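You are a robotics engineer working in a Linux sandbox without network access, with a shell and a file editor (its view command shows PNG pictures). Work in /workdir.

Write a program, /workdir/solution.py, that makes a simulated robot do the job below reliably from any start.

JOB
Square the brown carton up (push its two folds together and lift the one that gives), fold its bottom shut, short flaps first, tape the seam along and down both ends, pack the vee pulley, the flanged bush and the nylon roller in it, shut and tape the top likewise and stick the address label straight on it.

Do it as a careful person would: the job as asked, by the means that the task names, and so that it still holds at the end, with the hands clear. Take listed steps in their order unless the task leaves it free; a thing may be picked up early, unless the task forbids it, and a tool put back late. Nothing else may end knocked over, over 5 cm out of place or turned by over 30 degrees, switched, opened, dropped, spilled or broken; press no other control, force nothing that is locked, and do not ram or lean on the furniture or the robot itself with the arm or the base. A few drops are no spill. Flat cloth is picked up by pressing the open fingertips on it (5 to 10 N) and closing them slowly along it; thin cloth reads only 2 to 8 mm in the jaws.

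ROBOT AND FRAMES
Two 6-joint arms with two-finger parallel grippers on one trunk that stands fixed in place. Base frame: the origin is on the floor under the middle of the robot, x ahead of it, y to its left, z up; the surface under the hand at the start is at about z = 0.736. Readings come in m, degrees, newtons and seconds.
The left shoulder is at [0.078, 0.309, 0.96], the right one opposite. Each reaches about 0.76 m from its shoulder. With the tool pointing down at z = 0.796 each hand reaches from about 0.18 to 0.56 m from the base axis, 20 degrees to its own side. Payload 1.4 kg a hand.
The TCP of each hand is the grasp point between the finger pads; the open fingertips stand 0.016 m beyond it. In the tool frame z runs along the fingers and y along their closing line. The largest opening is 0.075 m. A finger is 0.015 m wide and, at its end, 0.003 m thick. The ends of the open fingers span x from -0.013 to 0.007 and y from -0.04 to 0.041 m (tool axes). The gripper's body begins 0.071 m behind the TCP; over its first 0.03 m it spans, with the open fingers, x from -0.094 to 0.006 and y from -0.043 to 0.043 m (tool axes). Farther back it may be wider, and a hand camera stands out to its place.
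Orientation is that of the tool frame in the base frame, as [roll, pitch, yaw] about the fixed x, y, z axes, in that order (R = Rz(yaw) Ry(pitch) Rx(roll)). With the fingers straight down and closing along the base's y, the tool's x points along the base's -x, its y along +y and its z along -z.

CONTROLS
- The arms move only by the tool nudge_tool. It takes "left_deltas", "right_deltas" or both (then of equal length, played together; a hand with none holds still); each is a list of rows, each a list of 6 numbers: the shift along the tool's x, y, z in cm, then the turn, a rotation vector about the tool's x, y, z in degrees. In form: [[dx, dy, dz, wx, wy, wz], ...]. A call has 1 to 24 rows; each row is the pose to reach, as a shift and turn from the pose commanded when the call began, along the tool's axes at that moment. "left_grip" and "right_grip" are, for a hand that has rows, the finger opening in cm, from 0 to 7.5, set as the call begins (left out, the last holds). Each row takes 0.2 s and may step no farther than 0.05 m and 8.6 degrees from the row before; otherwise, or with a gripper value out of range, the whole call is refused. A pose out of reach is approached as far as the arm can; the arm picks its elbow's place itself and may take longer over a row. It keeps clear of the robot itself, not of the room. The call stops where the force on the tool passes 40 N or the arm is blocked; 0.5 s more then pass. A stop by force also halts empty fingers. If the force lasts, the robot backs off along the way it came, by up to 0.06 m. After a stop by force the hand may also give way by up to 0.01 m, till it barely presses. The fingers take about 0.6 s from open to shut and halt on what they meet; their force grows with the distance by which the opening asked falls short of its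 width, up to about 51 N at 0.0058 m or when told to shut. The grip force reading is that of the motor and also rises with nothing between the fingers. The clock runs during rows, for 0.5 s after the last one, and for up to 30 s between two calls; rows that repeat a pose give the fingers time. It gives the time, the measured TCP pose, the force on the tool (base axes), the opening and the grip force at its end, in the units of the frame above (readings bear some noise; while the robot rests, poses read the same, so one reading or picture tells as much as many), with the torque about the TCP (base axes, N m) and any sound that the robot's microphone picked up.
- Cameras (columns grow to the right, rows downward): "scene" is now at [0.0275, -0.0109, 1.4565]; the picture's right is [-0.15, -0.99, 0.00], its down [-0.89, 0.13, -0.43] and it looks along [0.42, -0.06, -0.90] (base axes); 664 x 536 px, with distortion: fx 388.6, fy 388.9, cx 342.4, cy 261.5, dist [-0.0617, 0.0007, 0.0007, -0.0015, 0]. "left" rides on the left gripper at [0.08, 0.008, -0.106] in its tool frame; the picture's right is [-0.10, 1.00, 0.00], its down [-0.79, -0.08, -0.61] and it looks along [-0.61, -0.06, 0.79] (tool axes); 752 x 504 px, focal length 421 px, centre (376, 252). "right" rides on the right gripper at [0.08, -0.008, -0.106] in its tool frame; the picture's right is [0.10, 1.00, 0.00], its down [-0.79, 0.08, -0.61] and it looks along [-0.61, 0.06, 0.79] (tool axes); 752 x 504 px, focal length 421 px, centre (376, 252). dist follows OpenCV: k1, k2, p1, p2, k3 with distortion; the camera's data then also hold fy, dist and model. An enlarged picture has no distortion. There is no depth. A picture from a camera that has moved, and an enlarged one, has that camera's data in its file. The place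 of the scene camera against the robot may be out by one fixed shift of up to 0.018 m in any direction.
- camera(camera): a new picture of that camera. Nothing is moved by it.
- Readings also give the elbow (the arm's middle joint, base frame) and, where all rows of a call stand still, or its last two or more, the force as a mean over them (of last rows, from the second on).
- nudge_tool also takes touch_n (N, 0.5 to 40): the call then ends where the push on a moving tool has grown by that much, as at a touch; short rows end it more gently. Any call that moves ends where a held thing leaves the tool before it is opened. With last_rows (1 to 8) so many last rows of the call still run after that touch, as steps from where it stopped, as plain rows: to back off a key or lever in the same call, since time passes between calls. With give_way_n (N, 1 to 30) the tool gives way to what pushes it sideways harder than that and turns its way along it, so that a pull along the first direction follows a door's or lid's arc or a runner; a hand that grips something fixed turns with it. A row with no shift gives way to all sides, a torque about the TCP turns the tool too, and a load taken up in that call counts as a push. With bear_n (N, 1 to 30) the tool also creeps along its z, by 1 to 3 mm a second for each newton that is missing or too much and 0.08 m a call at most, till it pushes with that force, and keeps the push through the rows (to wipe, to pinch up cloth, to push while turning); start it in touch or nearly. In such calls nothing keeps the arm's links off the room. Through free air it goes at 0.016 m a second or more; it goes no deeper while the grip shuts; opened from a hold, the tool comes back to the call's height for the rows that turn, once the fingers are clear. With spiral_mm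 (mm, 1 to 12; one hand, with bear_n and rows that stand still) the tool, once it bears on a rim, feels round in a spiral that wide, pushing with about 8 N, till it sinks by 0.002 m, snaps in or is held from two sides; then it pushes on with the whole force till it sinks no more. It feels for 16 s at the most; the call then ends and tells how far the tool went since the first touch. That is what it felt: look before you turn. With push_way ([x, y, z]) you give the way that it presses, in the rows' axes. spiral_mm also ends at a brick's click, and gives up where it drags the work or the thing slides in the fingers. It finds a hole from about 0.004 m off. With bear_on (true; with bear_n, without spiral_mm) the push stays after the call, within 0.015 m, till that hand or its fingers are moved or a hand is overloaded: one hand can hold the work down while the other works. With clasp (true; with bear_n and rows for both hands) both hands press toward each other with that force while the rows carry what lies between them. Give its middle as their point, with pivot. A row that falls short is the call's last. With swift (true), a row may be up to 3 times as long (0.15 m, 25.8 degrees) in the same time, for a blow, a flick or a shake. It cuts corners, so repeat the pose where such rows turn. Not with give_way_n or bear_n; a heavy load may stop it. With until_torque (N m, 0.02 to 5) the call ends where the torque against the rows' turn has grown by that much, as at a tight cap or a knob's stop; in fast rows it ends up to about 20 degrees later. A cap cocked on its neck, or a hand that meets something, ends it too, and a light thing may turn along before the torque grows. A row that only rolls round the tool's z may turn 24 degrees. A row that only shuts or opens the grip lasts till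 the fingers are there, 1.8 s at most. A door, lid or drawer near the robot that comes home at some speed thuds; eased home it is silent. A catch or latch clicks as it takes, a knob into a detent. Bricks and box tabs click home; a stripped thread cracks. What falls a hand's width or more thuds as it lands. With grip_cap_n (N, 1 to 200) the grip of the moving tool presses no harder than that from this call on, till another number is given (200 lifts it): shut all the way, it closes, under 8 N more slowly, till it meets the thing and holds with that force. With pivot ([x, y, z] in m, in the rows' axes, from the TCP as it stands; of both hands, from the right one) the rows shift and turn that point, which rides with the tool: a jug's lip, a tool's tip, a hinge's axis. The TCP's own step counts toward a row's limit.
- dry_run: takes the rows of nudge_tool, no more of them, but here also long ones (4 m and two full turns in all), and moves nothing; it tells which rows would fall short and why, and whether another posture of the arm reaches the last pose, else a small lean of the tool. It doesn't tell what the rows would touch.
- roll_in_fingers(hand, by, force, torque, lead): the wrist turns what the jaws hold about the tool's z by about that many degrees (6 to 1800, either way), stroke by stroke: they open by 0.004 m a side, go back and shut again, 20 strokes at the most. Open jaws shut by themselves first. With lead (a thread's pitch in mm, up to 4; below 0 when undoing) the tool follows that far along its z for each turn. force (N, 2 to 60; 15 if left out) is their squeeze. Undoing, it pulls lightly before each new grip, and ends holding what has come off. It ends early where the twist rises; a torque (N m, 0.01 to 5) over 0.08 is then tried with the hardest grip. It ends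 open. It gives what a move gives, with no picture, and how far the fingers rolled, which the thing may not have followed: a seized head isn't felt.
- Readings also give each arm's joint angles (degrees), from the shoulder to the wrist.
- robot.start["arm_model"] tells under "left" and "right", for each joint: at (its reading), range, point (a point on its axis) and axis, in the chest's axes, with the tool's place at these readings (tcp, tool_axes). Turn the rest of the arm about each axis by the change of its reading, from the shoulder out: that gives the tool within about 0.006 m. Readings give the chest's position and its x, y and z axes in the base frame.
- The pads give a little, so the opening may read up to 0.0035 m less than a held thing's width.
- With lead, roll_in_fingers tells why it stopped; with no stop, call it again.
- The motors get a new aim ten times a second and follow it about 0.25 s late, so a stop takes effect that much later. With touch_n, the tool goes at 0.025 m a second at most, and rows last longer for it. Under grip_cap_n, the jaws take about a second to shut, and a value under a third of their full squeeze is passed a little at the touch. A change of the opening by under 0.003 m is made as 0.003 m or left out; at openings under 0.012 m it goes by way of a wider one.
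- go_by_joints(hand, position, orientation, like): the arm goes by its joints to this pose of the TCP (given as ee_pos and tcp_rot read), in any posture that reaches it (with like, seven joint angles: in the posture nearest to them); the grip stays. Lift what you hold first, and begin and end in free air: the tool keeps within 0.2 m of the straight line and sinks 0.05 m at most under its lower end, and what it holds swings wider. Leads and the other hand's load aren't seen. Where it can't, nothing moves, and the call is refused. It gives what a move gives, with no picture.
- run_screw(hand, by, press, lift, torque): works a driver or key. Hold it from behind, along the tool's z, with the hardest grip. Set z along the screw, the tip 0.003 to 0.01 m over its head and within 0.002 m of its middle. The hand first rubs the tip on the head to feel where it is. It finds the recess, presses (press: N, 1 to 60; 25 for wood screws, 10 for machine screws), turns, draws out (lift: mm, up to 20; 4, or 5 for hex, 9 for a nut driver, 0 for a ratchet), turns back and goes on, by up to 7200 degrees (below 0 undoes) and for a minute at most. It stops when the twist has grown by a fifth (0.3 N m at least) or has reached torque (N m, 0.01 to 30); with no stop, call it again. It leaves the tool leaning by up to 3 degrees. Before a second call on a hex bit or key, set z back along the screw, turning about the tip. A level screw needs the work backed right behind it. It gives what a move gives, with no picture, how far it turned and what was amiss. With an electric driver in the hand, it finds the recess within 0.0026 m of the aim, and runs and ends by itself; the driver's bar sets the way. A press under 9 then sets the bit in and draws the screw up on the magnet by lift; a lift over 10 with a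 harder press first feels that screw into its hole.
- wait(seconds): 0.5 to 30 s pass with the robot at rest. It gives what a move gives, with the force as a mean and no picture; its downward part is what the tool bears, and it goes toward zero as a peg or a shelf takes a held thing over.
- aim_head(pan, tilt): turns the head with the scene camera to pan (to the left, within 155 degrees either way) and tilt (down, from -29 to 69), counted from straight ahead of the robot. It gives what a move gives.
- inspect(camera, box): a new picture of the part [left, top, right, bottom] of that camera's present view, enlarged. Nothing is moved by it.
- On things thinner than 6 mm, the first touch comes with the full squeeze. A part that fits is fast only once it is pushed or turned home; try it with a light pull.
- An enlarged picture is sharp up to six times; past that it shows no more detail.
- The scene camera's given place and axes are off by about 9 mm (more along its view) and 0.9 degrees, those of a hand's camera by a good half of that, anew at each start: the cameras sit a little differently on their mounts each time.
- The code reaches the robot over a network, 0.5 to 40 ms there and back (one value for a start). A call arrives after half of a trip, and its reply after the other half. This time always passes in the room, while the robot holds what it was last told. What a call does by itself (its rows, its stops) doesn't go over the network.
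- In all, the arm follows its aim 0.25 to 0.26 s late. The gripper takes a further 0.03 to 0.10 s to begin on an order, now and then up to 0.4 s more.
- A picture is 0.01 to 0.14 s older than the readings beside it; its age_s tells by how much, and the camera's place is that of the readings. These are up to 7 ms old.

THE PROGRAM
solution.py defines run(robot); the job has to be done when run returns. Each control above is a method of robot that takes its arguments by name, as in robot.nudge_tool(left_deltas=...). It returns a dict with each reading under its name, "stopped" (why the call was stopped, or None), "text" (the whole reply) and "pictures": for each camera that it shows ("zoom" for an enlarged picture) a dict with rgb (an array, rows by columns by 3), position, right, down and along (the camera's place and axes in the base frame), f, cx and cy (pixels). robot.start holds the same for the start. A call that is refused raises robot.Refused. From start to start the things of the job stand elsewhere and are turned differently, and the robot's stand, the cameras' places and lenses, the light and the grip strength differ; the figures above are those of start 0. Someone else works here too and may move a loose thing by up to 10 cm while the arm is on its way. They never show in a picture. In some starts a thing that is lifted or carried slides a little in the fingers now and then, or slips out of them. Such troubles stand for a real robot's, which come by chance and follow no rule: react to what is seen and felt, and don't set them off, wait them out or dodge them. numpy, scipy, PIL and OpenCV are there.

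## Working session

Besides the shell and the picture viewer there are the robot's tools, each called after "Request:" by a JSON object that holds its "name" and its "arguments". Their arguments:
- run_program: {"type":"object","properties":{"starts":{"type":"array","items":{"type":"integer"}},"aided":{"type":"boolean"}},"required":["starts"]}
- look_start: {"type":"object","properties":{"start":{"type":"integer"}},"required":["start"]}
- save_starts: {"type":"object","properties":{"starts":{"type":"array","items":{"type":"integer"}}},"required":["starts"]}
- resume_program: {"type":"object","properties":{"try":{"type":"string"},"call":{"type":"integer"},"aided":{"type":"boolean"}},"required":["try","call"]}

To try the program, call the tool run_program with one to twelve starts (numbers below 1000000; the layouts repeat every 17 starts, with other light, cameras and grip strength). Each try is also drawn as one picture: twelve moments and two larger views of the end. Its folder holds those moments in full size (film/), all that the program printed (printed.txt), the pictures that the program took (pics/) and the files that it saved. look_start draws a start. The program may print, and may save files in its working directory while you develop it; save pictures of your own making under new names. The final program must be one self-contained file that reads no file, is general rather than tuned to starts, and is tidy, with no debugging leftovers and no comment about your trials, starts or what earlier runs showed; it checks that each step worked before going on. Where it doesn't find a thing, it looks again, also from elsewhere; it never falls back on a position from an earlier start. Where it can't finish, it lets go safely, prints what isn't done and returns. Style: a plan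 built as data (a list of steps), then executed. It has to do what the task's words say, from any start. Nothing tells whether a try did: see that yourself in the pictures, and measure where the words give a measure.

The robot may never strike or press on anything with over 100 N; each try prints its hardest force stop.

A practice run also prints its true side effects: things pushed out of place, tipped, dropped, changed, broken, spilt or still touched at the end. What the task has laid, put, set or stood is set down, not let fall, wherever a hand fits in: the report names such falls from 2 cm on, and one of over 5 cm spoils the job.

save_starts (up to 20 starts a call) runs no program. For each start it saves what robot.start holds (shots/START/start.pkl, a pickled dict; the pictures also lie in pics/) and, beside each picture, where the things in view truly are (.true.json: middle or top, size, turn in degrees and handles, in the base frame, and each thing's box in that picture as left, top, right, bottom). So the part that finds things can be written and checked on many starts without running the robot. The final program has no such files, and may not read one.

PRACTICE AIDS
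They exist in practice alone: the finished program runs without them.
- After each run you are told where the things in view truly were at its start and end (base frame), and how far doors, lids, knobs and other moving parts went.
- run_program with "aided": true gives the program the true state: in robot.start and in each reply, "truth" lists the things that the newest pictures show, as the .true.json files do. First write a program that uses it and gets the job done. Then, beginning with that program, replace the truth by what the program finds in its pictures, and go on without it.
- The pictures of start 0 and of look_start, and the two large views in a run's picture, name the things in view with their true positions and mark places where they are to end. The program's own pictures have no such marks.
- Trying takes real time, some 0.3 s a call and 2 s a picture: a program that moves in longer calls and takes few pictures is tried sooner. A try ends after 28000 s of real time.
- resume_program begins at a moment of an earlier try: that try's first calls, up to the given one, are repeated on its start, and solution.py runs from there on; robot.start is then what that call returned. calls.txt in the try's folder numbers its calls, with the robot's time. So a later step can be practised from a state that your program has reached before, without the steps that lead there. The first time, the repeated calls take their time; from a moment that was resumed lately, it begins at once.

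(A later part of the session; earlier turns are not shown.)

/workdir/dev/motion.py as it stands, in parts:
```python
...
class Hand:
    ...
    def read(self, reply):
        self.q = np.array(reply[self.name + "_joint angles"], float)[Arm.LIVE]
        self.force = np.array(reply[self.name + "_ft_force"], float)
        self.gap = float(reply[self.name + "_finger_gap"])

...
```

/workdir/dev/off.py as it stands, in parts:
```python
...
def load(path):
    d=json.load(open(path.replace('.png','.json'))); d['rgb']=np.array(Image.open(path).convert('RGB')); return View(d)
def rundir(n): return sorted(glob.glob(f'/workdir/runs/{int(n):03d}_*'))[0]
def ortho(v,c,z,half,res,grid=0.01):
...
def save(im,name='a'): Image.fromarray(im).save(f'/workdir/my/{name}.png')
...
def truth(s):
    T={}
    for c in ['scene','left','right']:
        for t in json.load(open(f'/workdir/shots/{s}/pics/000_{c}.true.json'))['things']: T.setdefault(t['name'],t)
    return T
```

```bash
cd /workdir
cat dev/e20.py dev/e17.py dev/e14.py dev/e12.py dev/e10.py dev/e11.py dev/e5.py dev/e6.py dev/off.py; python3 dev/mk.py x6 e16 e21 26:81
```

```text
def main(robot):
    rig = make_rig(robot); L, R = rig.left, rig.right
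    st = stater(rig)
    rig.travel({R: rig.plan(R, [Goal(np.array([0.45, -0.42, 1.0]), [(EZ, unit([0.4, 0.6, -0.7]), 0.2)])], ROOM, seed=R.q)[0]}, ROOM + true_panels(rig))
    H, n, a0 = true_flap(rig, "left bottom")
    p0, R0 = L.arm.fk(L.q); ax = cross(UP, n)
    def hold(a, up=0):
        Rr = turn(ax, a - a0)
        return Goal(H + Rr @ (p0 - H) + up * UP, oriented(Rr @ R0, 1), local=np.zeros(3))
    Q = rig.plan(L, [hold(a) for a in (-30, 0, 20, 40, 58, 26)] + [hold(20, 0.05)], ROOM, seed=L.q)
    print(Q.round(0).tolist())
    rig.follow({L: Q[:2]}, step=0.01, swing=4); st("0", False)
    rig.follow({L: [L.pushing(q, -3 * UP) for q in Q[2:5]]}, step=0.01, swing=4); st("58")
    rig.follow({L: Q[5:6]}); rig.grip(L, 0.04); rig.follow({L: Q[6:]}); st("free")
    c, u, w, th = true_upright(rig)
    Q = push_flaps(rig, {L: "left bottom", R: "right bottom"}, [-30, 10, 35, 60, 85, 110, 130], body_boxes(c, u), st)
    rig.follow({h: Q[h][-2::-1] for h in Q}, step=0.015); st("back")
def main(robot):
    rig = make_rig(robot); L, R = rig.left, rig.right
    rig.settle(L)
    sv = shot(rig, "scene")
    def st(tag, pic=True):
        show(rig, tag); print("     ", carton_state(rig))
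        if pic: zoom(rig, "scene", sv, [0.42, -0.17, 0.87], 0.5)
    c, u, w, th = true_upright(rig)
    panels = true_panels(rig)
    def hold(h, c, az, th, up=0.0):
        u = heading(az); e = heading(az + th); n = h.side * cross(e, UP)
        z = unit(-UP + 0.25 * e + 0.15 * n)
        return Goal(c - h.side * 0.105 * u + (0.06 + up) * UP - 0.008 * n, oriented(frame(z, -e), 0.5), local=np.zeros(3))
    c1 = np.array([0.44, -0.17, c[2]]); az = azimuth(u)
    stages = [(c, az, th, 0.045), (c, az, th), (c + 0.015 * UP, az, th + 10), (c1 + 0.015 * UP, -80, 110), (c1 + 0.015 * UP, -100, 155), (c1 + 0.015 * UP, -90, 100), (c1, -90, 92), (c1, -90, 92, 0.045)]
    Q = rig.plan_both({h: [hold(h, *s) for s in stages] for h in (L, R)}, ROOM, gap=0.05)
    for h in Q: print(Q[h].round(0).tolist())
    rig.follow({R: rig.plan(R, [Goal(R.place() + 0.04 * UP, oriented(R.arm.fk(R.q)[1], 0.1))], ROOM, seed=R.q)})
    rig.travel({h: Q[h][0] for h in (R, L)}, ROOM + panels, grips={L: 0.06, R: 0.06}); st("ready", False)
    rig.follow({h: Q[h][1:2] for h in Q}, step=0.015); st("down", False)
    rig.follow({h: Q[h][1:2] for h in Q}, grips={L: 0, R: 0}); st("pinched")
    rig.follow({h: Q[h][2:5] for h in Q}, step=0.015); st("twisted")
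    rig.note(robot.wait(seconds=3))
    rig.follow({h: Q[h][5:7] for h in Q}, step=0.015); st("square", False)
    rig.follow({R: Q[R][6:7]}, grips={R: 0.04}); rig.follow({R: Q[R][7:]}); st("right off")
    c, u, w, th = true_upright(rig)
    body = [box(c - 0.05 * UP + s * 0.075 * w, frame(UP, u), [0.105, 0.002, 0.125]) for s in (1, -1)] + [box(c - 0.09 * UP + s * 0.105 * u, frame(UP, u), [0.002, 0.075, 0.085]) for s in (1, -1)]
    angles = [-40, -15, 10, 35, 60, 85, 105, 125]
    n = -u; hinge = c - 0.105 * n - 0.004 * UP
    P = rig.plan(R, [Goal(on_flap(hinge, n, a, 0.055), [(EZ, unit(1.0 * n + 0.3 * EX - UP), 0.1)], avoid=[flap_box(hinge, n, max(a, 0), 0.07)] + L.balls(room=0.025)) for a in angles], ROOM + body, gap=0)
    print(P.round(0).tolist())
    rig.travel({R: P[0]}, ROOM + true_panels(rig), grips={R: 0})
    rig.follow({R: P[1:4]}, step=0.01); st(35, False)
    rig.follow({R: P[4:6]}, step=0.01); st(85)
    rig.follow({R: P[4:0:-1]}, step=0.012); st("back", False)
    rig.follow({R: [R.pushing(q, -3 * UP * (a > 60)) for q, a in zip(P[2:], angles[2:])]}, step=0.01); st("deep")
    rig.follow({R: P[6:0:-1]}, step=0.012); st("back")
def main(robot):
    rig = make_rig(robot); L, R = rig.left, rig.right
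    sv = shot(rig, "scene")
    T = robot.fresh
    u = heading(T["brown carton"]["yaw"]); w = cross(UP, u)
    panels = true_panels(rig)
    hinge = np.array(T["brown carton back bottom flap"]["pivot"]) - 0.04 * u
    def tool(a, s): return frame(w * cos(a) - UP * sin(a), s * u)
    best = None
    for s in (1, -1):
        end = np.array([0.44, -0.19, ZT + 0.171]) + 0.06 * w
        G = lambda h, a, b, back=0: Goal(h - (0.068 + back) * tool(b, s)[:, 2], oriented(tool(a, s), 0.4), local=np.zeros(3))
        goals = [Goal(hinge - 0.068 * w - 0.05 * tool(35, s)[:, 2], oriented(tool(35, s), 0.4), local=np.zeros(3)), G(hinge, 35, 0), G(hinge, 35, 25), G(hinge + 0.05 * UP, 60, 60), G(end + 0.04 * UP - 0.04 * w, 85, 85), G(end + 0.03 * UP, 95, 95), G(end, 90, 90)]
        Q = rig.plan(R, goals, ROOM, gap=0.03)
        print(s, Q.round(0).tolist(), [round(apart(R.arm.fk(q), (0, np.column_stack([x[1] for x in g.along])))[1]) for q, g in zip(Q, goals)])
        if s == 1: best = Q
    Q = best
    QL = rig.plan(L, [Goal(L.place() - 0.05 * u + 0.05 * UP, oriented(L.arm.fk(L.q)[1], 0.3)), Goal(np.array([0.36, 0.12, 0.98]), oriented(frame(u - UP, -w), 0.3))], ROOM, seed=L.q)
    rig.follow({L: QL})
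    rig.travel({R: Q[0]}, ROOM + panels, grips={R: 0.06})
    def st(tag): show(rig, tag, "r"); print("     ", R.gap, carton_state(rig)); zoom(rig, "scene", sv, [0.42, -0.2, 0.87], 0.6)
    rig.follow({R: Q[1:2]}, step=0.015); st("in")
    rig.follow({R: Q[2:3]}, step=0.008, grips={R: 0}, rest=1); st("pinch")
    rig.follow({R: Q[3:6]}, step=0.015, swing=5); st("turned")
    rig.follow({R: Q[6:]}, step=0.01); st("down")
def quarter(rig, sv, c0, c1, u, skew, panels, F=8, delta=0.0, d0=20, beta=50):
    L, R = rig.left, rig.right
    w = cross(UP, u)
    stages = [(c0, 0), (c0 + 0.04 * UP, 8)] + [(c0 + (c1 - c0) * a / 90 * [1, 1, 0] + (ZT + 0.165 - c0[2]) * UP, a) for a in (30, 55, 80)] + [(c1 + 0.02 * UP, 90), (c1, 90)]
    Q, N = {}, {}
    for h in (L, R):
        s = h.side; goals = []; N[h] = []
        for k, ((c, a), out) in enumerate([(stages[0], 0.03), (stages[0], 0)] + [(st, 0) for st in stages] + [(stages[-1], 0.03), ((c1 + 0.02 * UP, 90), 0.07)]):
            Rr = turn(u, -a); d = Rr @ (w * cos(d0) - UP * sin(d0)); z = d * cos(beta) + s * u * sin(beta)
            th = skew if k < 2 else 90
            e = Rr @ (u * cos(th) + UP * sin(th))
            moved = panels if k < 2 else [box(c, Rr @ frame(w, u), [0.105, 0.075, 0.123])]
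            goals.append(Goal(c - s * u * (0.109 + out) - s * delta / 2 * e, oriented(frame(z, cross(d, u)), 0.3), avoid=moved))
            N[h].append(s * unit(0.21 * u + delta * e))
        Q[h] = rig.plan(h, goals, ROOM, gap=0)
        print(h.name, [round(apart(h.arm.fk(q), (0, np.column_stack([x[1] for x in g.along])))[1]) for q, g in zip(Q[h], goals)])
    rig.travel({h: Q[h][0] for h in Q}, ROOM + panels)
    def go(a, b, **kw):
        rig.follow({h: [h.pushing(q, (F if k > 1 else 0) * n) for k, q, n in list(zip(range(99), Q[h], N[h]))[a:b]] for h in Q}, **kw); show(rig); print(carton_state(rig))
        zoom(rig, "scene", sv, c1, 0.6)
    go(1, 3, step=0.01); go(3, 6, step=0.02, swing=5); go(6, 9, step=0.015, swing=5)
    rig.follow({h: Q[h][8:] for h in Q}, step=0.012); print(carton_state(rig))
    zoom(rig, "scene", sv, c1, 0.6)
def main(robot):
    rig = make_rig(robot); L, R = rig.left, rig.right
    T = robot.truth["brown carton"]
    c = np.array(T["centre"]); c[2] = ZT
    u = heading(T["yaw"]); w = cross(UP, u)
    rig.note(robot.aim_head(pan=-20, tilt=55))
    def lean(d, deg, wt=0.3): return oriented(frame(d * sin(deg) - UP * cos(deg), -w), wt)
    def st(tag): show(rig, tag); print("     ", carton_state(rig))
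    A = c - 0.105 * u; C = c + 0.255 * u
    stages = [(20, 0.0), (40, 0.025), (65, 0.07), (90, 0.125), (110, 0.135)]
    def corner(a, s): return A + (s + 0.21) * u + 0.15 * (u * cos(a) + UP * sin(a))
    QL = rig.plan(L, [Goal(A - 0.02 * u + 0.04 * UP, lean(u, 30)), Goal(A - 0.02 * u + 0.002 * UP, lean(u, 30))]
                  + [Goal(A + (s - 0.003) * u + 0.002 * UP, lean(u, max(30, a - 55))) for a, s in stages]
                  + [Goal(A + 0.06 * u + 0.045 * UP, lean(u, 58)), Goal(A - 0.04 * u + 0.12 * UP, lean(u, 50))], ROOM, gap=0)
    QR = rig.plan(R, [Goal(C + 0.02 * u + 0.04 * UP, lean(-u, 0)), Goal(C + 0.02 * u + 0.002 * UP, lean(-u, 0)), Goal(C + 0.006 * u + 0.002 * UP, lean(-u, 0)), Goal(C + 0.004 * u + 0.03 * UP, lean(-u, 0))]
                  + [Goal(corner(a, s) + 0.006 * u - 0.008 * UP, lean(-u, -max(0, a - 90) / 2)) for a, s in stages + [(130, 0.135), (150, 0.135)]], ROOM, gap=0)
    rig.travel({L: QL[0], R: QR[0]}, ROOM, grips={L: 0, R: 0})
    sv = shot(rig, "scene")
    rig.follow({L: [L.pushing(QL[1], -2 * UP), L.pushing(QL[2], 4 * u - 2 * UP)], R: [R.pushing(QR[1], -2 * UP), R.pushing(QR[2], -4 * u - UP), R.pushing(QR[3], -4 * u + UP)]}, step=0.012); st("lift")
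    for F in (22, 26, 30):
        rig.follow({L: [L.pushing(QL[2], F * u + (0.08 * F - 3) * UP)], R: [R.pushing(QR[3], -F * u + (0.5 - 0.1 * F) * UP)]}, step=0.015, rest=2); st(F)
        if robot.fresh["brown carton left wall"]["now"] > 5: break
    for i, (a, s) in enumerate(stages):
        F = 7 if a < 30 else 3 if a < 50 else 1.5
        d = unit(corner(a, s) - A - s * u)
        rig.follow({L: [L.pushing(QL[2 + i], F * u - 1 * UP)], R: [R.pushing(QR[4 + i], -F * d)]}, step=0.015); st(a)
    zoom(rig, "scene", sv, c + 0.08 * u + 0.05 * UP, 0.55)
    rig.follow({L: QL[-2:]}, step=0.02); st("left away")
    for i in (-2, -1):
        rig.follow({R: [R.pushing(QR[i], -1.5 * UP)]}, step=0.012); st("over")
    zoom(rig, "scene", sv, c + 0.08 * u + 0.05 * UP, 0.55)
    rig.follow({R: QR[-2:-6:-1]}, step=0.012); st("back")
    zoom(rig, "scene", sv, c + 0.08 * u + 0.05 * UP, 0.55)
    rig.note(robot.wait(seconds=5)); st("wait")
def main(robot):
    rig = make_rig(robot); L, R = rig.left, rig.right
    sv = shot(rig, "scene")
    T = robot.fresh["brown carton"]
    c = np.array(T["centre"]); c[2] = ZT
    u = heading(T["yaw"]); w = cross(UP, u)
    def lean(d, deg, wt=0.3): return oriented(frame(d * sin(deg) - UP * cos(deg), -w), wt)
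    def st(tag): show(rig, tag, "r"); print("     ", carton_state(rig))
    A = c - 0.105 * u
    now = [11, 0, 26]
    def go(a1, s1, F1, tag=""):
        n = int(max(abs(a1 - now[0]) / 12, abs(s1 - now[1]) / 0.04)) + 1
        S = np.linspace(now, [a1, s1, F1], n + 1)[1:]; now[:] = S[-1]
        QL = rig.plan(L, [Goal(A + (s - 0.003 - 0.03 * (a > 118)) * u + (0.008 if s > 0 else 0.002) * UP, lean(u, 55 if s > 0.05 else 35)) for a, s, F in S], ROOM, gap=0, seed=L.q)
        QR = rig.plan(R, [Goal(A + (s + 0.216) * u + 0.15 * (u * cos(a) + UP * sin(a)) - 0.006 * UP, lean(-u, -max(0, a - 90) / 2)) for a, s, F in S], ROOM, gap=0, seed=R.q)
        ways = {R: [R.pushing(q, -F * (u * cos(a) + UP * sin(a))) for q, (a, s, F) in zip(QR, S)]}
        if tag != "free": ways[L] = [L.pushing(q, max(0, F * cos(a)) * u) for q, (a, s, F) in zip(QL, S)]
        rig.follow(ways, step=0.012); st(f"{a1} {tag}")
    go(25, 0, 14); go(45, 0, 7); go(65, 0, 3); go(90, 0, 1); go(90, 0.13, 1); go(110, 0.13, 2)
    rig.follow({L: rig.plan(L, [Goal(A + 0.06 * u + 0.045 * UP, lean(u, 58)), Goal(A - 0.04 * u + 0.12 * UP, lean(u, 50))], ROOM, seed=L.q)}); st("left away")
    go(130, 0.13, 1, "free"); go(150, 0.13, 0, "free")
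    zoom(rig, "scene", sv, c + 0.08 * u + 0.05 * UP, 0.55)
    go(120, 0.13, 0, "free"); go(90, 0.13, 0, "free"); go(70, 0.15, 0, "free"); go(50, 0.15, 0, "free")
    zoom(rig, "scene", sv, c + 0.08 * u + 0.05 * UP, 0.55)
    rig.note(robot.wait(seconds=5)); st("wait")
def gun(rig):
    g = rig.robot.fresh.get("red tape gun")
    print("   gun", {k: v for k, v in g.items() if k not in ("name", "box", "size")} if g else None, [n for n in rig.robot.fresh if "tape" in n])
def main(robot):
    rig = Rig(robot, robot.start); L, R = rig.left, rig.right
    rig.note(robot.aim_head(pan=-35, tilt=52))
    Rt = turn(UP, -22) @ frame([0, 0, -1], [1, 0, 0]); P = np.array([0.337, -0.571, 0.759])
    rig.swing({R: (P + 0.1 * UP, Rt)}); show(rig, "", "r"); print(R.q)
    sv = shot(rig, "scene"); shot(rig, "right"); gun(rig)
    rig.move({R: (P, Rt)}, step=0.02); rig.settle({R: (P, Rt)}); show(rig, "", "r")
    rig.grip(R, 0); show(rig, "", "r"); shot(rig, "right"); gun(rig)
    rig.move({R: (P + 0.12 * UP, Rt)}, step=0.015, rest=3); show(rig, "", "r"); shot(rig, "right"); gun(rig)
    print(R.q - R.arm.ik(*R.aim, R.q)[0], R.torque)
    t = turn(UP, 120)[:, 0]; zg = np.cross(UP, t)
    def pose(P, pitch):
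        xg = -UP * np.cos(np.radians(pitch)) - t * np.sin(np.radians(pitch))
        Rg = np.column_stack([xg, np.cross(zg, xg), zg])
        return P + Rg @ [-0.191, 0.032, -0.006], Rg @ frame([0, 0, -1], [1, 0, 0])
    rig.move({R: (P + 0.2 * UP, turn([0.6, 0.8, 0], -30) @ Rt)})
    rig.swing({R: pose(np.array([0.42, -0.25, 0.85]), 0)}); show(rig, "", "r"); rig.note(robot.wait(seconds=1))
    print(R.q - R.arm.ik(*R.aim, R.q)[0], R.torque)
    shot(rig, "right"); gun(rig)
    zoom(rig, "scene", sv, [0.42, -0.25, 0.95], 0.5)
BASE = 14
def gun(rig):
    g = rig.robot.fresh.get("red tape gun")
    print("   gun", {k: v for k, v in g.items() if k not in ("name", "box", "size")} if g else None, [n for n in rig.robot.fresh if "tape" in n and "gun" not in n], rig.robot.fresh.get("brown carton back wall", {}).get("centre"))
def main(robot):
    rig = Rig(robot, robot.start); L, R = rig.left, rig.right
    t = turn(UP, 120)[:, 0]; zg = np.cross(UP, t)
    def pose(P, pitch, N=None):
        xg = -UP * np.cos(np.radians(pitch)) - t * np.sin(np.radians(pitch))
        Rg = np.column_stack([xg, np.cross(zg, xg), zg])
        out = P + Rg @ [-0.191, 0.032, -0.006], Rg @ frame([0, 0, -1], [1, 0, 0])
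        if N is None: return out
        return R.braced(out, [(P + Rg @ [-0.12, 0.045, 0], -4.3 * UP), (P, N * UP)])
    R.aim = pose(np.array([0.42, -0.25, 0.85]), 0)
    P0 = np.array([0.40, -0.33, 0.761])
    rig.swing({L: (np.array([0.47, -0.10, 0.82]), frame([-0.2, -1, -0.75], [1, 0, 0]))})
    rig.move({R: pose(P0 + 0.04 * UP, 15, 0)}); show(rig, "", "r"); gun(rig)
    sv = shot(rig, "scene"); lv = shot(rig, "left")
    def look(): zoom(rig, "scene", sv, P0 + 0.05 * t + 0.04 * UP, 0.25); zoom(rig, "left", lv, P0 + 0.05 * t + 0.04 * UP, 0.3)
    look()
    rig.move({R: pose(P0, 15, 5)}, step=0.01); show(rig, "down", "r"); gun(rig)
    rig.move({R: pose(P0 + 0.05 * t, 15, 5)}, step=0.01, rest=3); show(rig, "", "r"); gun(rig)
    rig.move({R: pose(P0 + 0.10 * t, 15, 5)}, step=0.01, rest=3); show(rig, "", "r"); gun(rig)
    look()
    rig.move({R: pose(P0 + 0.10 * t, -35, 5)}, swing=5, rest=3); show(rig, "", "r"); gun(rig)
    look()
    rig.move({R: pose(P0 + 0.11 * t + 0.04 * UP, -60, 0)}, swing=5, rest=3); show(rig, "", "r"); gun(rig)
    look()
import sys,json,glob,pickle,os
for f in ['kin','motion','cam']: exec(open(f'/workdir/dev/{f}.py').read())
from PIL import Image
np.set_printoptions(precision=4,suppress=True,linewidth=170)
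def load(path):
    d=json.load(open(path.replace('.png','.json'))); d['rgb']=np.array(Image.open(path).convert('RGB')); return View(d)
def rundir(n): return sorted(glob.glob(f'/workdir/runs/{int(n):03d}_*'))[0]
def ortho(v,c,z,half,res,grid=0.01):
    n=int(2*half/res); a=(np.arange(n)-n/2)*res
    X,Y=np.meshgrid(c[0]-a,c[1]-a,indexing='ij')
    uv=v.pixel(np.dstack([X,Y,np.full_like(X,z)])).astype(np.float32)
    im=cv2.remap(v.rgb,uv[...,0],uv[...,1],cv2.INTER_CUBIC)
    if grid:
        for k in range(-60,61):
            i=int(round(n/2-k*grid/res))
            if 0<=i<n:
                w=0.6 if k%5==0 else 0.2
                im[i]=im[i]*(1-w)+w*np.array([0,255,255]); im[:,i]=im[:,i]*(1-w)+w*np.array([0,255,255])
    return im
def save(im,name='a'): Image.fromarray(im).save(f'/workdir/my/{name}.png')
_d=pickle.load(open('/workdir/shots/0/start.pkl','rb'))
AL=Arm(_d['arm_model']['left'],np.array(_d['chest position'])); AR=Arm(_d['arm_model']['right'],np.array(_d['chest position']))
def truth(s):
    T={}
    for c in ['scene','left','right']:
        for t in json.load(open(f'/workdir/shots/{s}/pics/000_{c}.true.json'))['things']: T.setdefault(t['name'],t)
    return T
```

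Request:
{"name": "resume_program", "arguments": {"try": "026_start6", "call": 81, "aided": true}}

```text
start 6: the program ran to its end; ended at 224 s after 13 calls; force stops 0; side effects: pk carton back bottom is still touched; picture: runs/027_start6/film.png
truly, at the start (base frame, m): brown carton middle [0.444, -0.187, 0.744], turned -96.0 degrees; vee pulley middle [0.332, 0.139, 0.756], turned -128.0 degrees; brown carton inside top [0.403, -0.182, 0.82], turned -96.0 degrees; flanged bush middle [0.434, 0.184, 0.757], turned 146.0 degrees; nylon roller middle [0.451, 0.069, 0.758], turned -34.0 degrees; address label middle [0.555, 0.074, 0.817], turned -75.0 degrees; top nut middle [0.378, 0.557, 0.749], turned 94.0 degrees; brown carton left bottom flap middle [0.366, -0.148, 0.75], turned to 0.0 degrees (shut 90.0, open 0.0); brown carton front bottom flap middle [0.359, -0.178, 0.744], turned to 0.0 degrees (shut 90.0, open 0.0); die spring middle [0.485, 0.524, 0.767], turned -86.0 degrees; brown carton left wall middle [0.448, -0.157, 0.75], turned to 2.0 degrees (shut 90.0, open 0.0); brown carton back bottom flap middle [0.343, -0.327, 0.753], turned to 0.0 degrees (shut 90.0, open 0.0); brown carton back wall middle [0.429, -0.336, 0.753], turned to 178.0 degrees (shut 90.0, open 0.0); strip guide middle [0.343, 0.71, 0.747], turned -80.0 degrees; backing plate middle [0.468, 0.643, 0.752], turned -89.0 degrees; brown carton left top flap middle [0.53, -0.165, 0.75], turned to 0.0 degrees (shut 90.0, open 0.0)
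truly, at the end (base frame, m): brown carton middle [0.452, -0.211, 0.866], turned -45.0 degrees; vee pulley middle [0.332, 0.139, 0.756], turned -128.0 degrees; brown carton inside top [0.507, -0.157, 0.908], turned -45.0 degrees; flanged bush middle [0.434, 0.184, 0.757], turned 146.0 degrees; nylon roller middle [0.451, 0.069, 0.758], turned -34.0 degrees; address label middle [0.555, 0.075, 0.817], turned -75.0 degrees; brown carton back bottom flap middle [0.545, -0.129, 0.937], turned to 51.2 degrees (shut 90.0, open 0.0); brown carton right bottom flap middle [0.558, -0.207, 0.909], turned to 91.0 degrees (shut 90.0, open 0.0); brown carton front bottom flap middle [0.453, -0.211, 0.952], turned to 1.3 degrees (shut 90.0, open 0.0); brown carton left bottom flap middle [0.459, -0.112, 0.912], turned to 86.1 degrees (shut 90.0, open 0.0); brown carton back wall middle [0.565, -0.108, 0.865], turned to 92.5 degrees (shut 90.0, open 0.0); brown carton right wall middle [0.584, -0.235, 0.866], turned to 87.5 degrees (shut 90.0, open 0.0); brown carton left wall middle [0.434, -0.084, 0.866], turned to 87.5 degrees (shut 90.0, open 0.0); brown carton back top flap middle [0.561, -0.112, 0.779], turned to 8.2 degrees (shut 90.0, open 0.0); brown carton right top flap middle [0.583, -0.235, 0.783], turned to 0.8 degrees (shut 90.0, open 0.0); brown carton front top flap middle [0.452, -0.212, 0.78], turned to 0.1 degrees (shut 90.0, open 0.0)
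truly, parts that move: brown carton left bottom flap turns from 90 (shut) to 0 (open) degrees: 0 at the start, 0 to 137.6 on the way, 86.1 at the end; brown carton front bottom flap turns from 90 (shut) to 0 (open) degrees: 0 at the start, -1.2 to 9.2 on the way, 1.3 at the end; brown carton left wall turns from 90 (shut) to 0 (open) degrees: 2 at the start, 2 to 92 on the way, 87.5 at the end; brown carton back bottom flap turns from 90 (shut) to 0 (open) degrees: 0 at the start, -7.1 to 90.4 on the way, 51.2 at the end; brown carton back wall turns from 90 (shut) to 0 (open) degrees: 178 at the start, 88 to 178 on the way, 92.5 at the end; brown carton left top flap turns from 90 (shut) to 0 (open) degrees: 0 at the start, -0.7 to 0 on the way, -0.7 at the end; brown carton right bottom flap turns from 90 (shut) to 0 (open) degrees: 141.3 at the start, 91 to 150.2 on the way, 91 at the end; brown carton right wall turns from 90 (shut) to 0 (open) degrees: 87.5 at the start, 87.5 to 92 on the way, 87.5 at the end
84 0 [4.  4.9] bbf=17 btf=2 bw=91 fbf=8 ftf=1 lbf=83 ltf=-1 lw=89 rbf=91 rw=89 c=[0.363, -0.282, 0.866] yaw=-54.0 tilt=90
85 20 [5.6 6. ] bbf=16 btf=2 bw=89 fbf=9 ftf=1 lbf=83 lw=91 rbf=91 rtf=0 rw=91 c=[0.367, -0.259, 0.866] yaw=-61.0 tilt=90
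86 40 [8.6 6.9] bbf=25 btf=3 bw=90 fbf=7 ftf=-1 lbf=84 lw=90 rbf=91 rtf=0 rw=90 c=[0.37, -0.256, 0.866] yaw=-60.0 tilt=90
87 60 [8.2 6.1] bbf=70 btf=7 bw=91 fbf=8 ftf=-2 lbf=88 lw=89 rbf=91 rtf=0 rw=89 c=[0.374, -0.25, 0.866] yaw=-59.0 tilt=90
88 80 [5.2 4.9] bbf=90 btf=19 bw=91 fbf=2 ftf=-4 lbf=90 ltf=-1 lw=89 rbf=91 rw=89 c=[0.397, -0.244, 0.866] yaw=-58.0 tilt=91
89 92 [9.5 5.1] bbf=90 btf=19 bw=91 fbf=2 ftf=-9 lbf=90 ltf=-1 lw=89 rbf=91 rw=89 c=[0.404, -0.24, 0.865] yaw=-58.0 tilt=91
90 100 [5.1 6.2] bbf=90 btf=19 bw=91 fbf=2 ftf=-13 lbf=90 ltf=-1 lw=89 rbf=91 rw=89 c=[0.409, -0.238, 0.864] yaw=-58.0 tilt=91
90 deep bbf=90 btf=19 bw=91 fbf=2 ftf=-13 lbf=90 ltf=-1 lw=89 rbf=91 rw=89 c=[0.409, -0.238, 0.864] yaw=-58.0 tilt=91
[[37.0, 70.0, 15.0, 55.0, 72.0, 98.0], [56.0, 69.0, 13.0, 48.0, 131.0, 39.0], [39.0, 71.0, 14.0, 56.0, 61.0, 100.0], [40.0, 71.0, 14.0, 60.0, 61.0, 113.0], [40.0, 74.0, 14.0, 58.0, 52.0, 113.0], [40.0, 76.0, 14.0, 52.0, 53.0, 83.0], [40.0, 77.0, 14.0, 46.0, 50.0, 59.0], [41.0, 77.0, 14.0, 49.0, 55.0, 58.0]]
[[-11.0, -26.0, 134.0, 33.0, 69.0, 6.0], [-7.0, -22.0, 131.0, 30.0, 71.0, 8.0], [-5.0, -18.0, 129.0, 28.0, 73.0, 11.0], [-3.0, -15.0, 128.0, 24.0, 74.0, 14.0], [-1.0, -11.0, 129.0, 19.0, 75.0, 18.0], [-1.0, -8.0, 131.0, 15.0, 75.0, 21.0], [-1.0, -6.0, 133.0, 11.0, 75.0, 25.0], [-1.0, -5.0, 134.0, 9.0, 75.0, 26.0]]
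93 back bbf=51 btf=8 bw=92 fbf=1 ftf=0 lbf=86 lw=88 rbf=91 rtf=1 rw=88 c=[0.452, -0.211, 0.866] yaw=-45.0 tilt=90
```

```bash
cd /workdir
cat > /tmp/a.py <<'E'
exec(open('/workdir/dev/off.py').read())
log=pickle.load(open(glob.glob(rundir(26)+'/**/log.pkl',recursive=True)[0],'rb'))
for t in log[-1][3].get('truth') or log[-2][3]['truth']: print({k:v for k,v in t.items() if k!='box'})
for s in range(17):
    T=truth(s); print(s,[ (T[n]['size']) for n in ('brown carton','brown carton left wall','brown carton back bottom flap','vee pulley','flanged bush','nylon roller') if n in T])
E
python3 /tmp/a.py; cat runs/022_start6/printed.txt | cut -c1-200 | tail -30; cat runs/024_start6/printed.txt | cut -c1-200
```

```text
{'name': 'brown carton', 'centre': [0.368, -0.279, 0.866], 'size': [0.21, 0.096, 0.004], 'yaw': -59.0, 'tilt': 90, 'foot_top_z': [0.818, 0.914]}
{'name': 'vee pulley', 'centre': [0.332, 0.139, 0.756], 'size': [0.054, 0.054, 0.028], 'yaw': -128.0, 'tilt': 0, 'foot_top_z': [0.742, 0.77]}
{'name': 'brown carton inside', 'top': [0.434, -0.24, 0.908], 'size': [0.198, 0.138], 'yaw': -59.0}
{'name': 'flanged bush', 'centre': [0.434, 0.184, 0.757], 'size': [0.046, 0.046, 0.03], 'yaw': 146.0, 'tilt': 0, 'foot_top_z': [0.742, 0.772]}
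{'name': 'nylon roller', 'centre': [0.451, 0.069, 0.758], 'size': [0.044, 0.044, 0.032], 'yaw': -34.0, 'tilt': 0, 'foot_top_z': [0.742, 0.774]}
{'name': 'address label', 'centre': [0.555, 0.075, 0.817], 'size': [0.062, 0.1, 0.0], 'yaw': -75.0, 'tilt': 0, 'foot_top_z': [0.816, 0.818]}
{'name': 'brown carton front bottom flap', 'centre': [0.367, -0.28, 0.952], 'handles': [[0.349, -0.251, 0.982]], 'moves': 'turns', 'axis': [-0.51, 0.86, 0.0], 'pivot': [0.368, -0.279, 0.914], 'now': -1.5, 'shut_open': [90.0, 0.0]}
{'name': 'brown carton left bottom flap', 'centre': [0.399, -0.183, 0.915], 'handles': [[0.434, -0.197, 0.918]], 'moves': 'turns', 'axis': [0.87, 0.49, 0.0], 'pivot': [0.381, -0.15, 0.91], 'now': 83.4, 'shut_open': [90.0, 0.0]}
{'name': 'brown carton back bottom flap', 'centre': [0.487, -0.213, 0.948], 'handles': [[0.493, -0.249, 0.975]], 'moves': 'turns', 'axis': [0.51, -0.86, 0.0], 'pivot': [0.502, -0.204, 0.914], 'now': 26.5, 'shut_open': [90.0, 0.0]}
{'name': 'brown carton left wall', 'centre': [0.381, -0.15, 0.866], 'moves': 'turns', 'axis': [0.0, 0.0, 1.0], 'pivot': [0.447, -0.115, 0.866], 'now': 88.5, 'shut_open': [90.0, 0.0]}
{'name': 'brown carton right bottom flap', 'centre': [0.47, -0.3, 0.909], 'handles': [[0.435, -0.286, 0.909]], 'moves': 'turns', 'axis': [-0.87, -0.49, 0.0], 'pivot': [0.489, -0.334, 0.91], 'now': 91.1, 'shut_open': [90.0, 0.0]}
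{'name': 'brown carton back wall', 'centre': [0.502, -0.204, 0.866], 'moves': 'turns', 'axis': [0.0, 0.0, 1.0], 'pivot': [0.554, -0.296, 0.866], 'now': 91.5, 'shut_open': [90.0, 0.0]}
{'name': 'brown carton right wall', 'centre': [0.489, -0.334, 0.866], 'moves': 'turns', 'axis': [0.0, 0.0, 1.0], 'pivot': [0.423, -0.369, 0.866], 'now': 88.5, 'shut_open': [90.0, 0.0]}
{'name': 'brown carton left top flap', 'centre': [0.38, -0.149, 0.783], 'handles': [[0.38, -0.149, 0.754]], 'moves': 'turns', 'axis': [-0.87, -0.49, 0.0], 'pivot': [0.381, -0.15, 0.822], 'now': -0.7, 'shut_open': [90.0, 0.0]}
{'name': 'brown carton front top flap', 'centre': [0.369, -0.279, 0.78], 'handles': [[0.369, -0.278, 0.75]], 'moves': 'turns', 'axis': [0.51, -0.86, 0.0], 'pivot': [0.368, -0.279, 0.818], 'now': 1.7, 'shut_open': [90.0, 0.0]}
{'name': 'brown carton back top flap', 'centre': [0.501, -0.205, 0.78], 'handles': [[0.5, -0.205, 0.75]], 'moves': 'turns', 'axis': [-0.51, 0.86, 0.0], 'pivot': [0.502, -0.204, 0.818], 'now': 1.7, 'shut_open': [90.0, 0.0]}
52 start l: F=[ -8.5   8.5 -11.3] M=-3.84 r: F=[-8.8  1.8 -5.6] M=0.08 bbf=-4 bw=93 fbf=0 ftf=1 lbf=-12 ltf=-1 lw=87 rbf=-5 rtf=1 rw=87 c=[0.37, -0.183, 0.866] yaw=-84.0 tilt=89
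53 (-10, 10) l: F=[-19.6  14.5 -12.8] M=-5.85 r: F=[-2.8  1.5 -6. ] M=0.57 bbf=-4 bw=92 fbf=0 ftf=4 lbf=-22 ltf=-1 lw=88 rbf=4 rtf=1 rw=88 c=[0.367, -0.184, 0.866] yaw=-84.0 tilt=90
54 (-20, 20) l: F=[-14.2  10.2  -8.4] M=-4.07 r: F=[ 4.   3.2 -2.2] M=0.86 bbf=-4 bw=92 fbf=0 ftf=4 lbf=-31 ltf=-1 lw=88 rbf=13 rtf=1 rw=88 c=[0.366, -0.184, 0.866] yaw=-84.0 tilt=90
55 (-30, 30) l: F=[-11.8   8.   -5.4] M=-2.87 r: F=[ 5.8  4.3 -1.5] M=1.06 bbf=-4 bw=92 fbf=0 ftf=4 lbf=-41 ltf=-1 lw=88 rbf=23 rtf=1 rw=88 c=[0.367, -0.183, 0.866] yaw=-84.0 tilt=90
56 (-40, 45) l: F=[-7.6  6.1 -2.9] M=-1.58 r: F=[ 4.4  4.  -3. ] M=1.08 bbf=-4 bw=92 fbf=0 ftf=3 lbf=-51 ltf=-1 lw=88 rbf=38 rtf=1 rw=88 c=[0.368, -0.183, 0.866] yaw=-84.0 tilt=90
57 (-45, 60) l: F=[-7.5  6.3 -2.3] M=-1.34 r: F=[ 9.   7.8 -2.2] M=1.61 bbf=-4 bw=92 fbf=0 ftf=3 lbf=-56 ltf=-1 lw=88 rbf=53 rtf=1 rw=88 c=[0.369, -0.183, 0.866] yaw=-83.0 tilt=90
59 open l: F=[-8.2  4.8 -2.4] M=-1.18 r: F=[ 3.8  3.2 -2.1] M=0.70 bbf=-6 bw=93 fbf=0 ftf=1 lbf=-55 ltf=-1 lw=87 rbf=29 rtf=1 rw=87 c=[0.373, -0.18, 0.867] yaw=-82.0 tilt=90
61 away l: F=[-8.4  4.3 -2.5] M=-1.19 r: F=[-12.4  -8.9  -5.4] M=-1.62 bbf=-6 bw=94 fbf=0 ftf=1 lbf=-55 ltf=-1 lw=86 rbf=24 rtf=1 rw=86 c=[0.371, -0.18, 0.869] yaw=-83.0 tilt=89
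[[33.0, 29.0, 77.0, 43.0, 75.0, 44.0], [44.0, 54.0, 25.0, 81.0, 99.0, 45.0], [50.0, 59.0, 18.0, 81.0, 114.0, 43.0], [56.0, 65.0, 14.0, 78.0, 130.0, 35.0], [62.0, 71.0, 14.0, 70.0, 148.0, 18.0], [52.0,
64 0 bbf=-6 btf=1 bw=93 fbf=0 ftf=0 lbf=-12 ltf=-1 lw=87 rbf=24 rw=87 c=[0.382, -0.191, 0.865] yaw=-83.0 tilt=84
65 58 bbf=-6 btf=1 bw=107 fbf=-6 ftf=-4 lbf=25 ltf=-1 lw=73 rbf=24 rw=73 c=[0.391, -0.195, 0.866] yaw=-85.0 tilt=83
69 free bbf=-6 bw=104 fbf=-1 ftf=1 lbf=3 ltf=-1 lw=76 rbf=24 rtf=1 rw=76 c=[0.367, -0.212, 0.866] yaw=-77.0 tilt=90
72 10 [2.2 4. ] bbf=-6 btf=-0 bw=104 fbf=-1 lbf=5 ltf=-1 lw=76 rbf=24 rtf=1 rw=76 c=[0.354, -0.242, 0.866] yaw=-68.0 tilt=90
73 35 [3.2 4.2] bbf=-9 btf=0 bw=104 fbf=-2 lbf=19 ltf=-1 lw=76 rbf=39 rtf=1 rw=76 c=[0.354, -0.239, 0.866] yaw=-64.0 tilt=90
74 60 [5.4 6.7] bbf=-14 btf=2 bw=105 fbf=-7 lbf=33 ltf=-1 lw=75 rbf=50 rtf=1 rw=75 c=[0.357, -0.238, 0.866] yaw=-64.0 tilt=90
75 85 [ 9.6 11.3] bbf=-21 btf=8 bw=104 fbf=-10 lbf=45 ltf=-1 lw=76 rbf=61 rtf=1 rw=76 c=[0.365, -0.237, 0.866] yaw=-64.0 tilt=90
76 110 [6.3 5. ] bbf=-7 bw=92 fbf=-1 ftf=3 lbf=136 ltf=-1 lw=88 rbf=136 rtf=0 rw=88 c=[0.364, -0.261, 0.866] yaw=-65.0 tilt=90
77 130 [6.1 1.1] bbf=-7 bw=92 fbf=-1 ftf=2 lbf=138 ltf=-1 lw=88 rbf=141 rtf=0 rw=88 c=[0.364, -0.26, 0.866] yaw=-65.0 tilt=90
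77 deep bbf=-7 bw=92 fbf=-1 ftf=2 lbf=138 ltf=-1 lw=88 rbf=141 rtf=0 rw=88 c=[0.364, -0.26, 0.866] yaw=-65.0 tilt=90
79 back bbf=-7 bw=93 fbf=-1 ftf=2 lbf=76 ltf=-1 lw=87 rbf=75 rtf=0 rw=87 c=[0.366, -0.259, 0.866] yaw=-63.0 tilt=90Traceback (most recent call last):
  File "/tmp/a.py", line 5, in <module>
    T=truth(s); print(s,[ (T[n]['size']) for n in ('brown carton','brown carton left wall','brown carton back bottom flap','vee pulley','flanged bush','nylon roller') if n in T])
                           ~~~~^^^^^^^^
KeyError: 'size'
```

```bash
cd /workdir
ls my | head -50; cat > /tmp/a.py <<'E'
exec(open('/workdir/dev/off.py').read())
tiles=[]
for s in range(17):
    T=truth(s); v=load(f'/workdir/shots/{s}/pics/000_scene.png')
    z=T['vee pulley']['foot_top_z'][0] if 'vee pulley' in T else 0.74
    im=ortho(v,(0.55,-0.15),z,0.48,0.003,grid=0.1)[40:290]
    P=lambda x,y:(int(160-(y+0.15)/0.003),int(160-(x-0.55)/0.003)-40)
    im=np.ascontiguousarray(im)
    for n,c in (('vee pulley',(255,0,0)),('flanged bush',(255,0,0)),('nylon roller',(255,0,0)),('address label',(255,0,255))):
        if n in T: cv2.circle(im,P(*T[n]['centre'][:2]),9,c,1)
    cv2.circle(im,P(0.06,0.3),int(0.57/0.003),(255,255,0),1)
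    cv2.putText(im,str(s),(5,20),0,0.6,(255,255,0),2)
    tiles.append(im)
    print(s,T['brown carton']['size'],T['brown carton']['centre'][:2],T['brown carton']['yaw'],[T[n]['centre'][:2] for n in ('vee pulley','flanged bush','nylon roller','address label') if n in T],[T[n]['size'][0] for n in ('vee pulley','flanged bush','nylon roller') if n in T])
tiles+= [tiles[0]*0]*3
save(np.vstack([np.hstack(tiles[i:i+5]) for i in range(0,20,5)]))
E
python3 /tmp/a.py
```

```text
a.png
sheet0.png
sheet1.png
sheet2.png
0 [0.21, 0.096, 0.004] [0.361, -0.171] -105.0 [[0.318, 0.02], [0.392, 0.043], [0.286, 0.132], [0.454, 0.148]] [0.054, 0.046, 0.044]
1 [0.21, 0.096, 0.004] [0.49, -0.159] -65.0 [[0.414, 0.057], [0.535, 0.022], [0.341, -0.032], [0.506, 0.164]] [0.054, 0.046, 0.044]Traceback (most recent call last):
  File "/tmp/a.py", line 14, in <module>
    print(s,T['brown carton']['size'],T['brown carton']['centre'][:2],T['brown carton']['yaw'],[T[n]['centre'][:2] for n in ('vee pulley','flanged bush','nylon roller','address label') if n in T],[T[n]['size'][0] for n in ('vee pulley','flanged bush','nylon roller') if n in T])
            ~^^^^^^^^^^^^^^^^
KeyError: 'brown carton'
```

View /workdir/my/a.png

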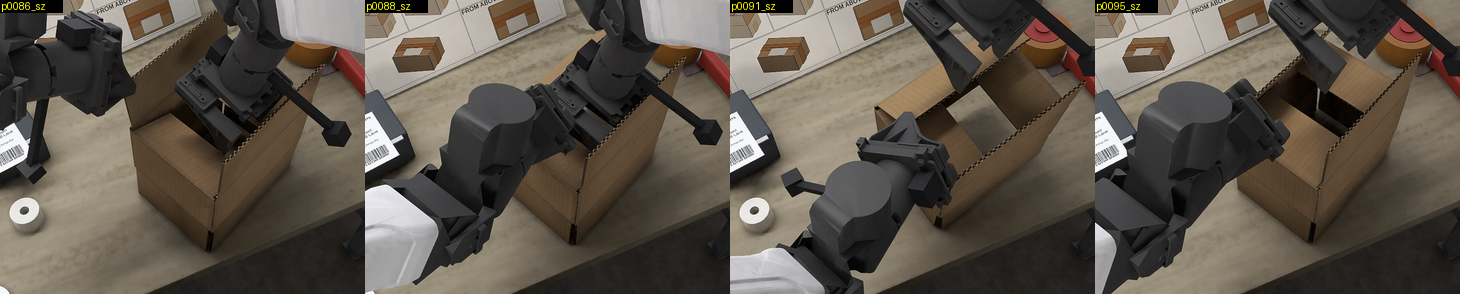

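```bash
cd /workdir && sed -i "s/^    print(s,T\['brown carton'\].*/    print(s,[T[n]['centre'][:2] for n in ('brown carton','vee pulley','flanged bush','nylon roller','address label') if n in T],[T[n]['size'][0] for n in ('brown carton','vee pulley','flanged bush','nylon roller') if n in T])/" /tmp/a.py && python3 /tmp/a.py
```

```text
0 [[0.361, -0.171], [0.318, 0.02], [0.392, 0.043], [0.286, 0.132], [0.454, 0.148]] [0.21, 0.054, 0.046, 0.044]
1 [[0.49, -0.159], [0.414, 0.057], [0.535, 0.022], [0.341, -0.032], [0.506, 0.164]] [0.21, 0.054, 0.046, 0.044]
2 [[0.494, 0.066], [0.532, 0.156], [0.389, 0.07], [0.642, 0.051]] [0.054, 0.046, 0.044]
3 [[0.385, -0.142], [0.491, 0.166], [0.367, 0.164], [0.445, 0.047], [0.592, 0.098]] [0.21, 0.054, 0.046, 0.044]
4 [[0.47, -0.172], [0.386, 0.186], [0.326, 0.038], [0.331, -0.042], [0.488, 0.109]] [0.21, 0.054, 0.046, 0.044]
5 [[0.61, -0.086], [0.465, 0.014], [0.327, 0.071], [0.592, 0.102]] [0.054, 0.046, 0.044]
6 [[0.444, -0.187], [0.332, 0.139], [0.434, 0.184], [0.451, 0.069], [0.555, 0.074]] [0.21, 0.054, 0.046, 0.044]
7 [[0.346, 0.145], [0.533, 0.226], [0.35, 0.004], [0.595, 0.102]] [0.054, 0.046, 0.044]
8 [[0.426, -0.151], [0.6, -0.032], [0.339, 0.172], [0.383, 0.05], [0.515, 0.105]] [0.21, 0.054, 0.046, 0.044]
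9 [[0.456, -0.157], [0.459, 0.02], [0.425, 0.202], [0.511, 0.093], [0.669, 0.163]] [0.21, 0.054, 0.046, 0.044]
10 [[0.444, -0.143], [0.631, -0.001], [0.31, 0.046], [0.485, 0.077], [0.642, 0.157]] [0.21, 0.054, 0.046, 0.044]
11 [[0.49, -0.152], [0.536, 0.012], [0.382, 0.175], [0.461, 0.062], [0.643, 0.116]] [0.21, 0.054, 0.046, 0.044]
12 [[0.52, -0.141], [0.545, 0.205], [0.379, 0.166], [0.642, 0.016], [0.635, 0.12]] [0.21, 0.054, 0.046, 0.044]
13 [[0.385, -0.176], [0.522, 0.014], [0.355, 0.097], [0.602, 0.048], [0.466, 0.186]] [0.21, 0.054, 0.046, 0.044]
14 [[0.435, -0.175], [0.313, 0.13], [0.455, 0.051], [0.555, -0.031], [0.486, 0.188]] [0.21, 0.054, 0.046, 0.044]
15 [[0.494, -0.17], [0.344, -0.015], [0.392, 0.083], [0.347, 0.16], [0.556, 0.063]] [0.21, 0.054, 0.046, 0.044]
16 [[0.353, -0.112], [0.542, 0.141], [0.394, 0.21], [0.629, 0.028]] [0.054, 0.046, 0.044]
```

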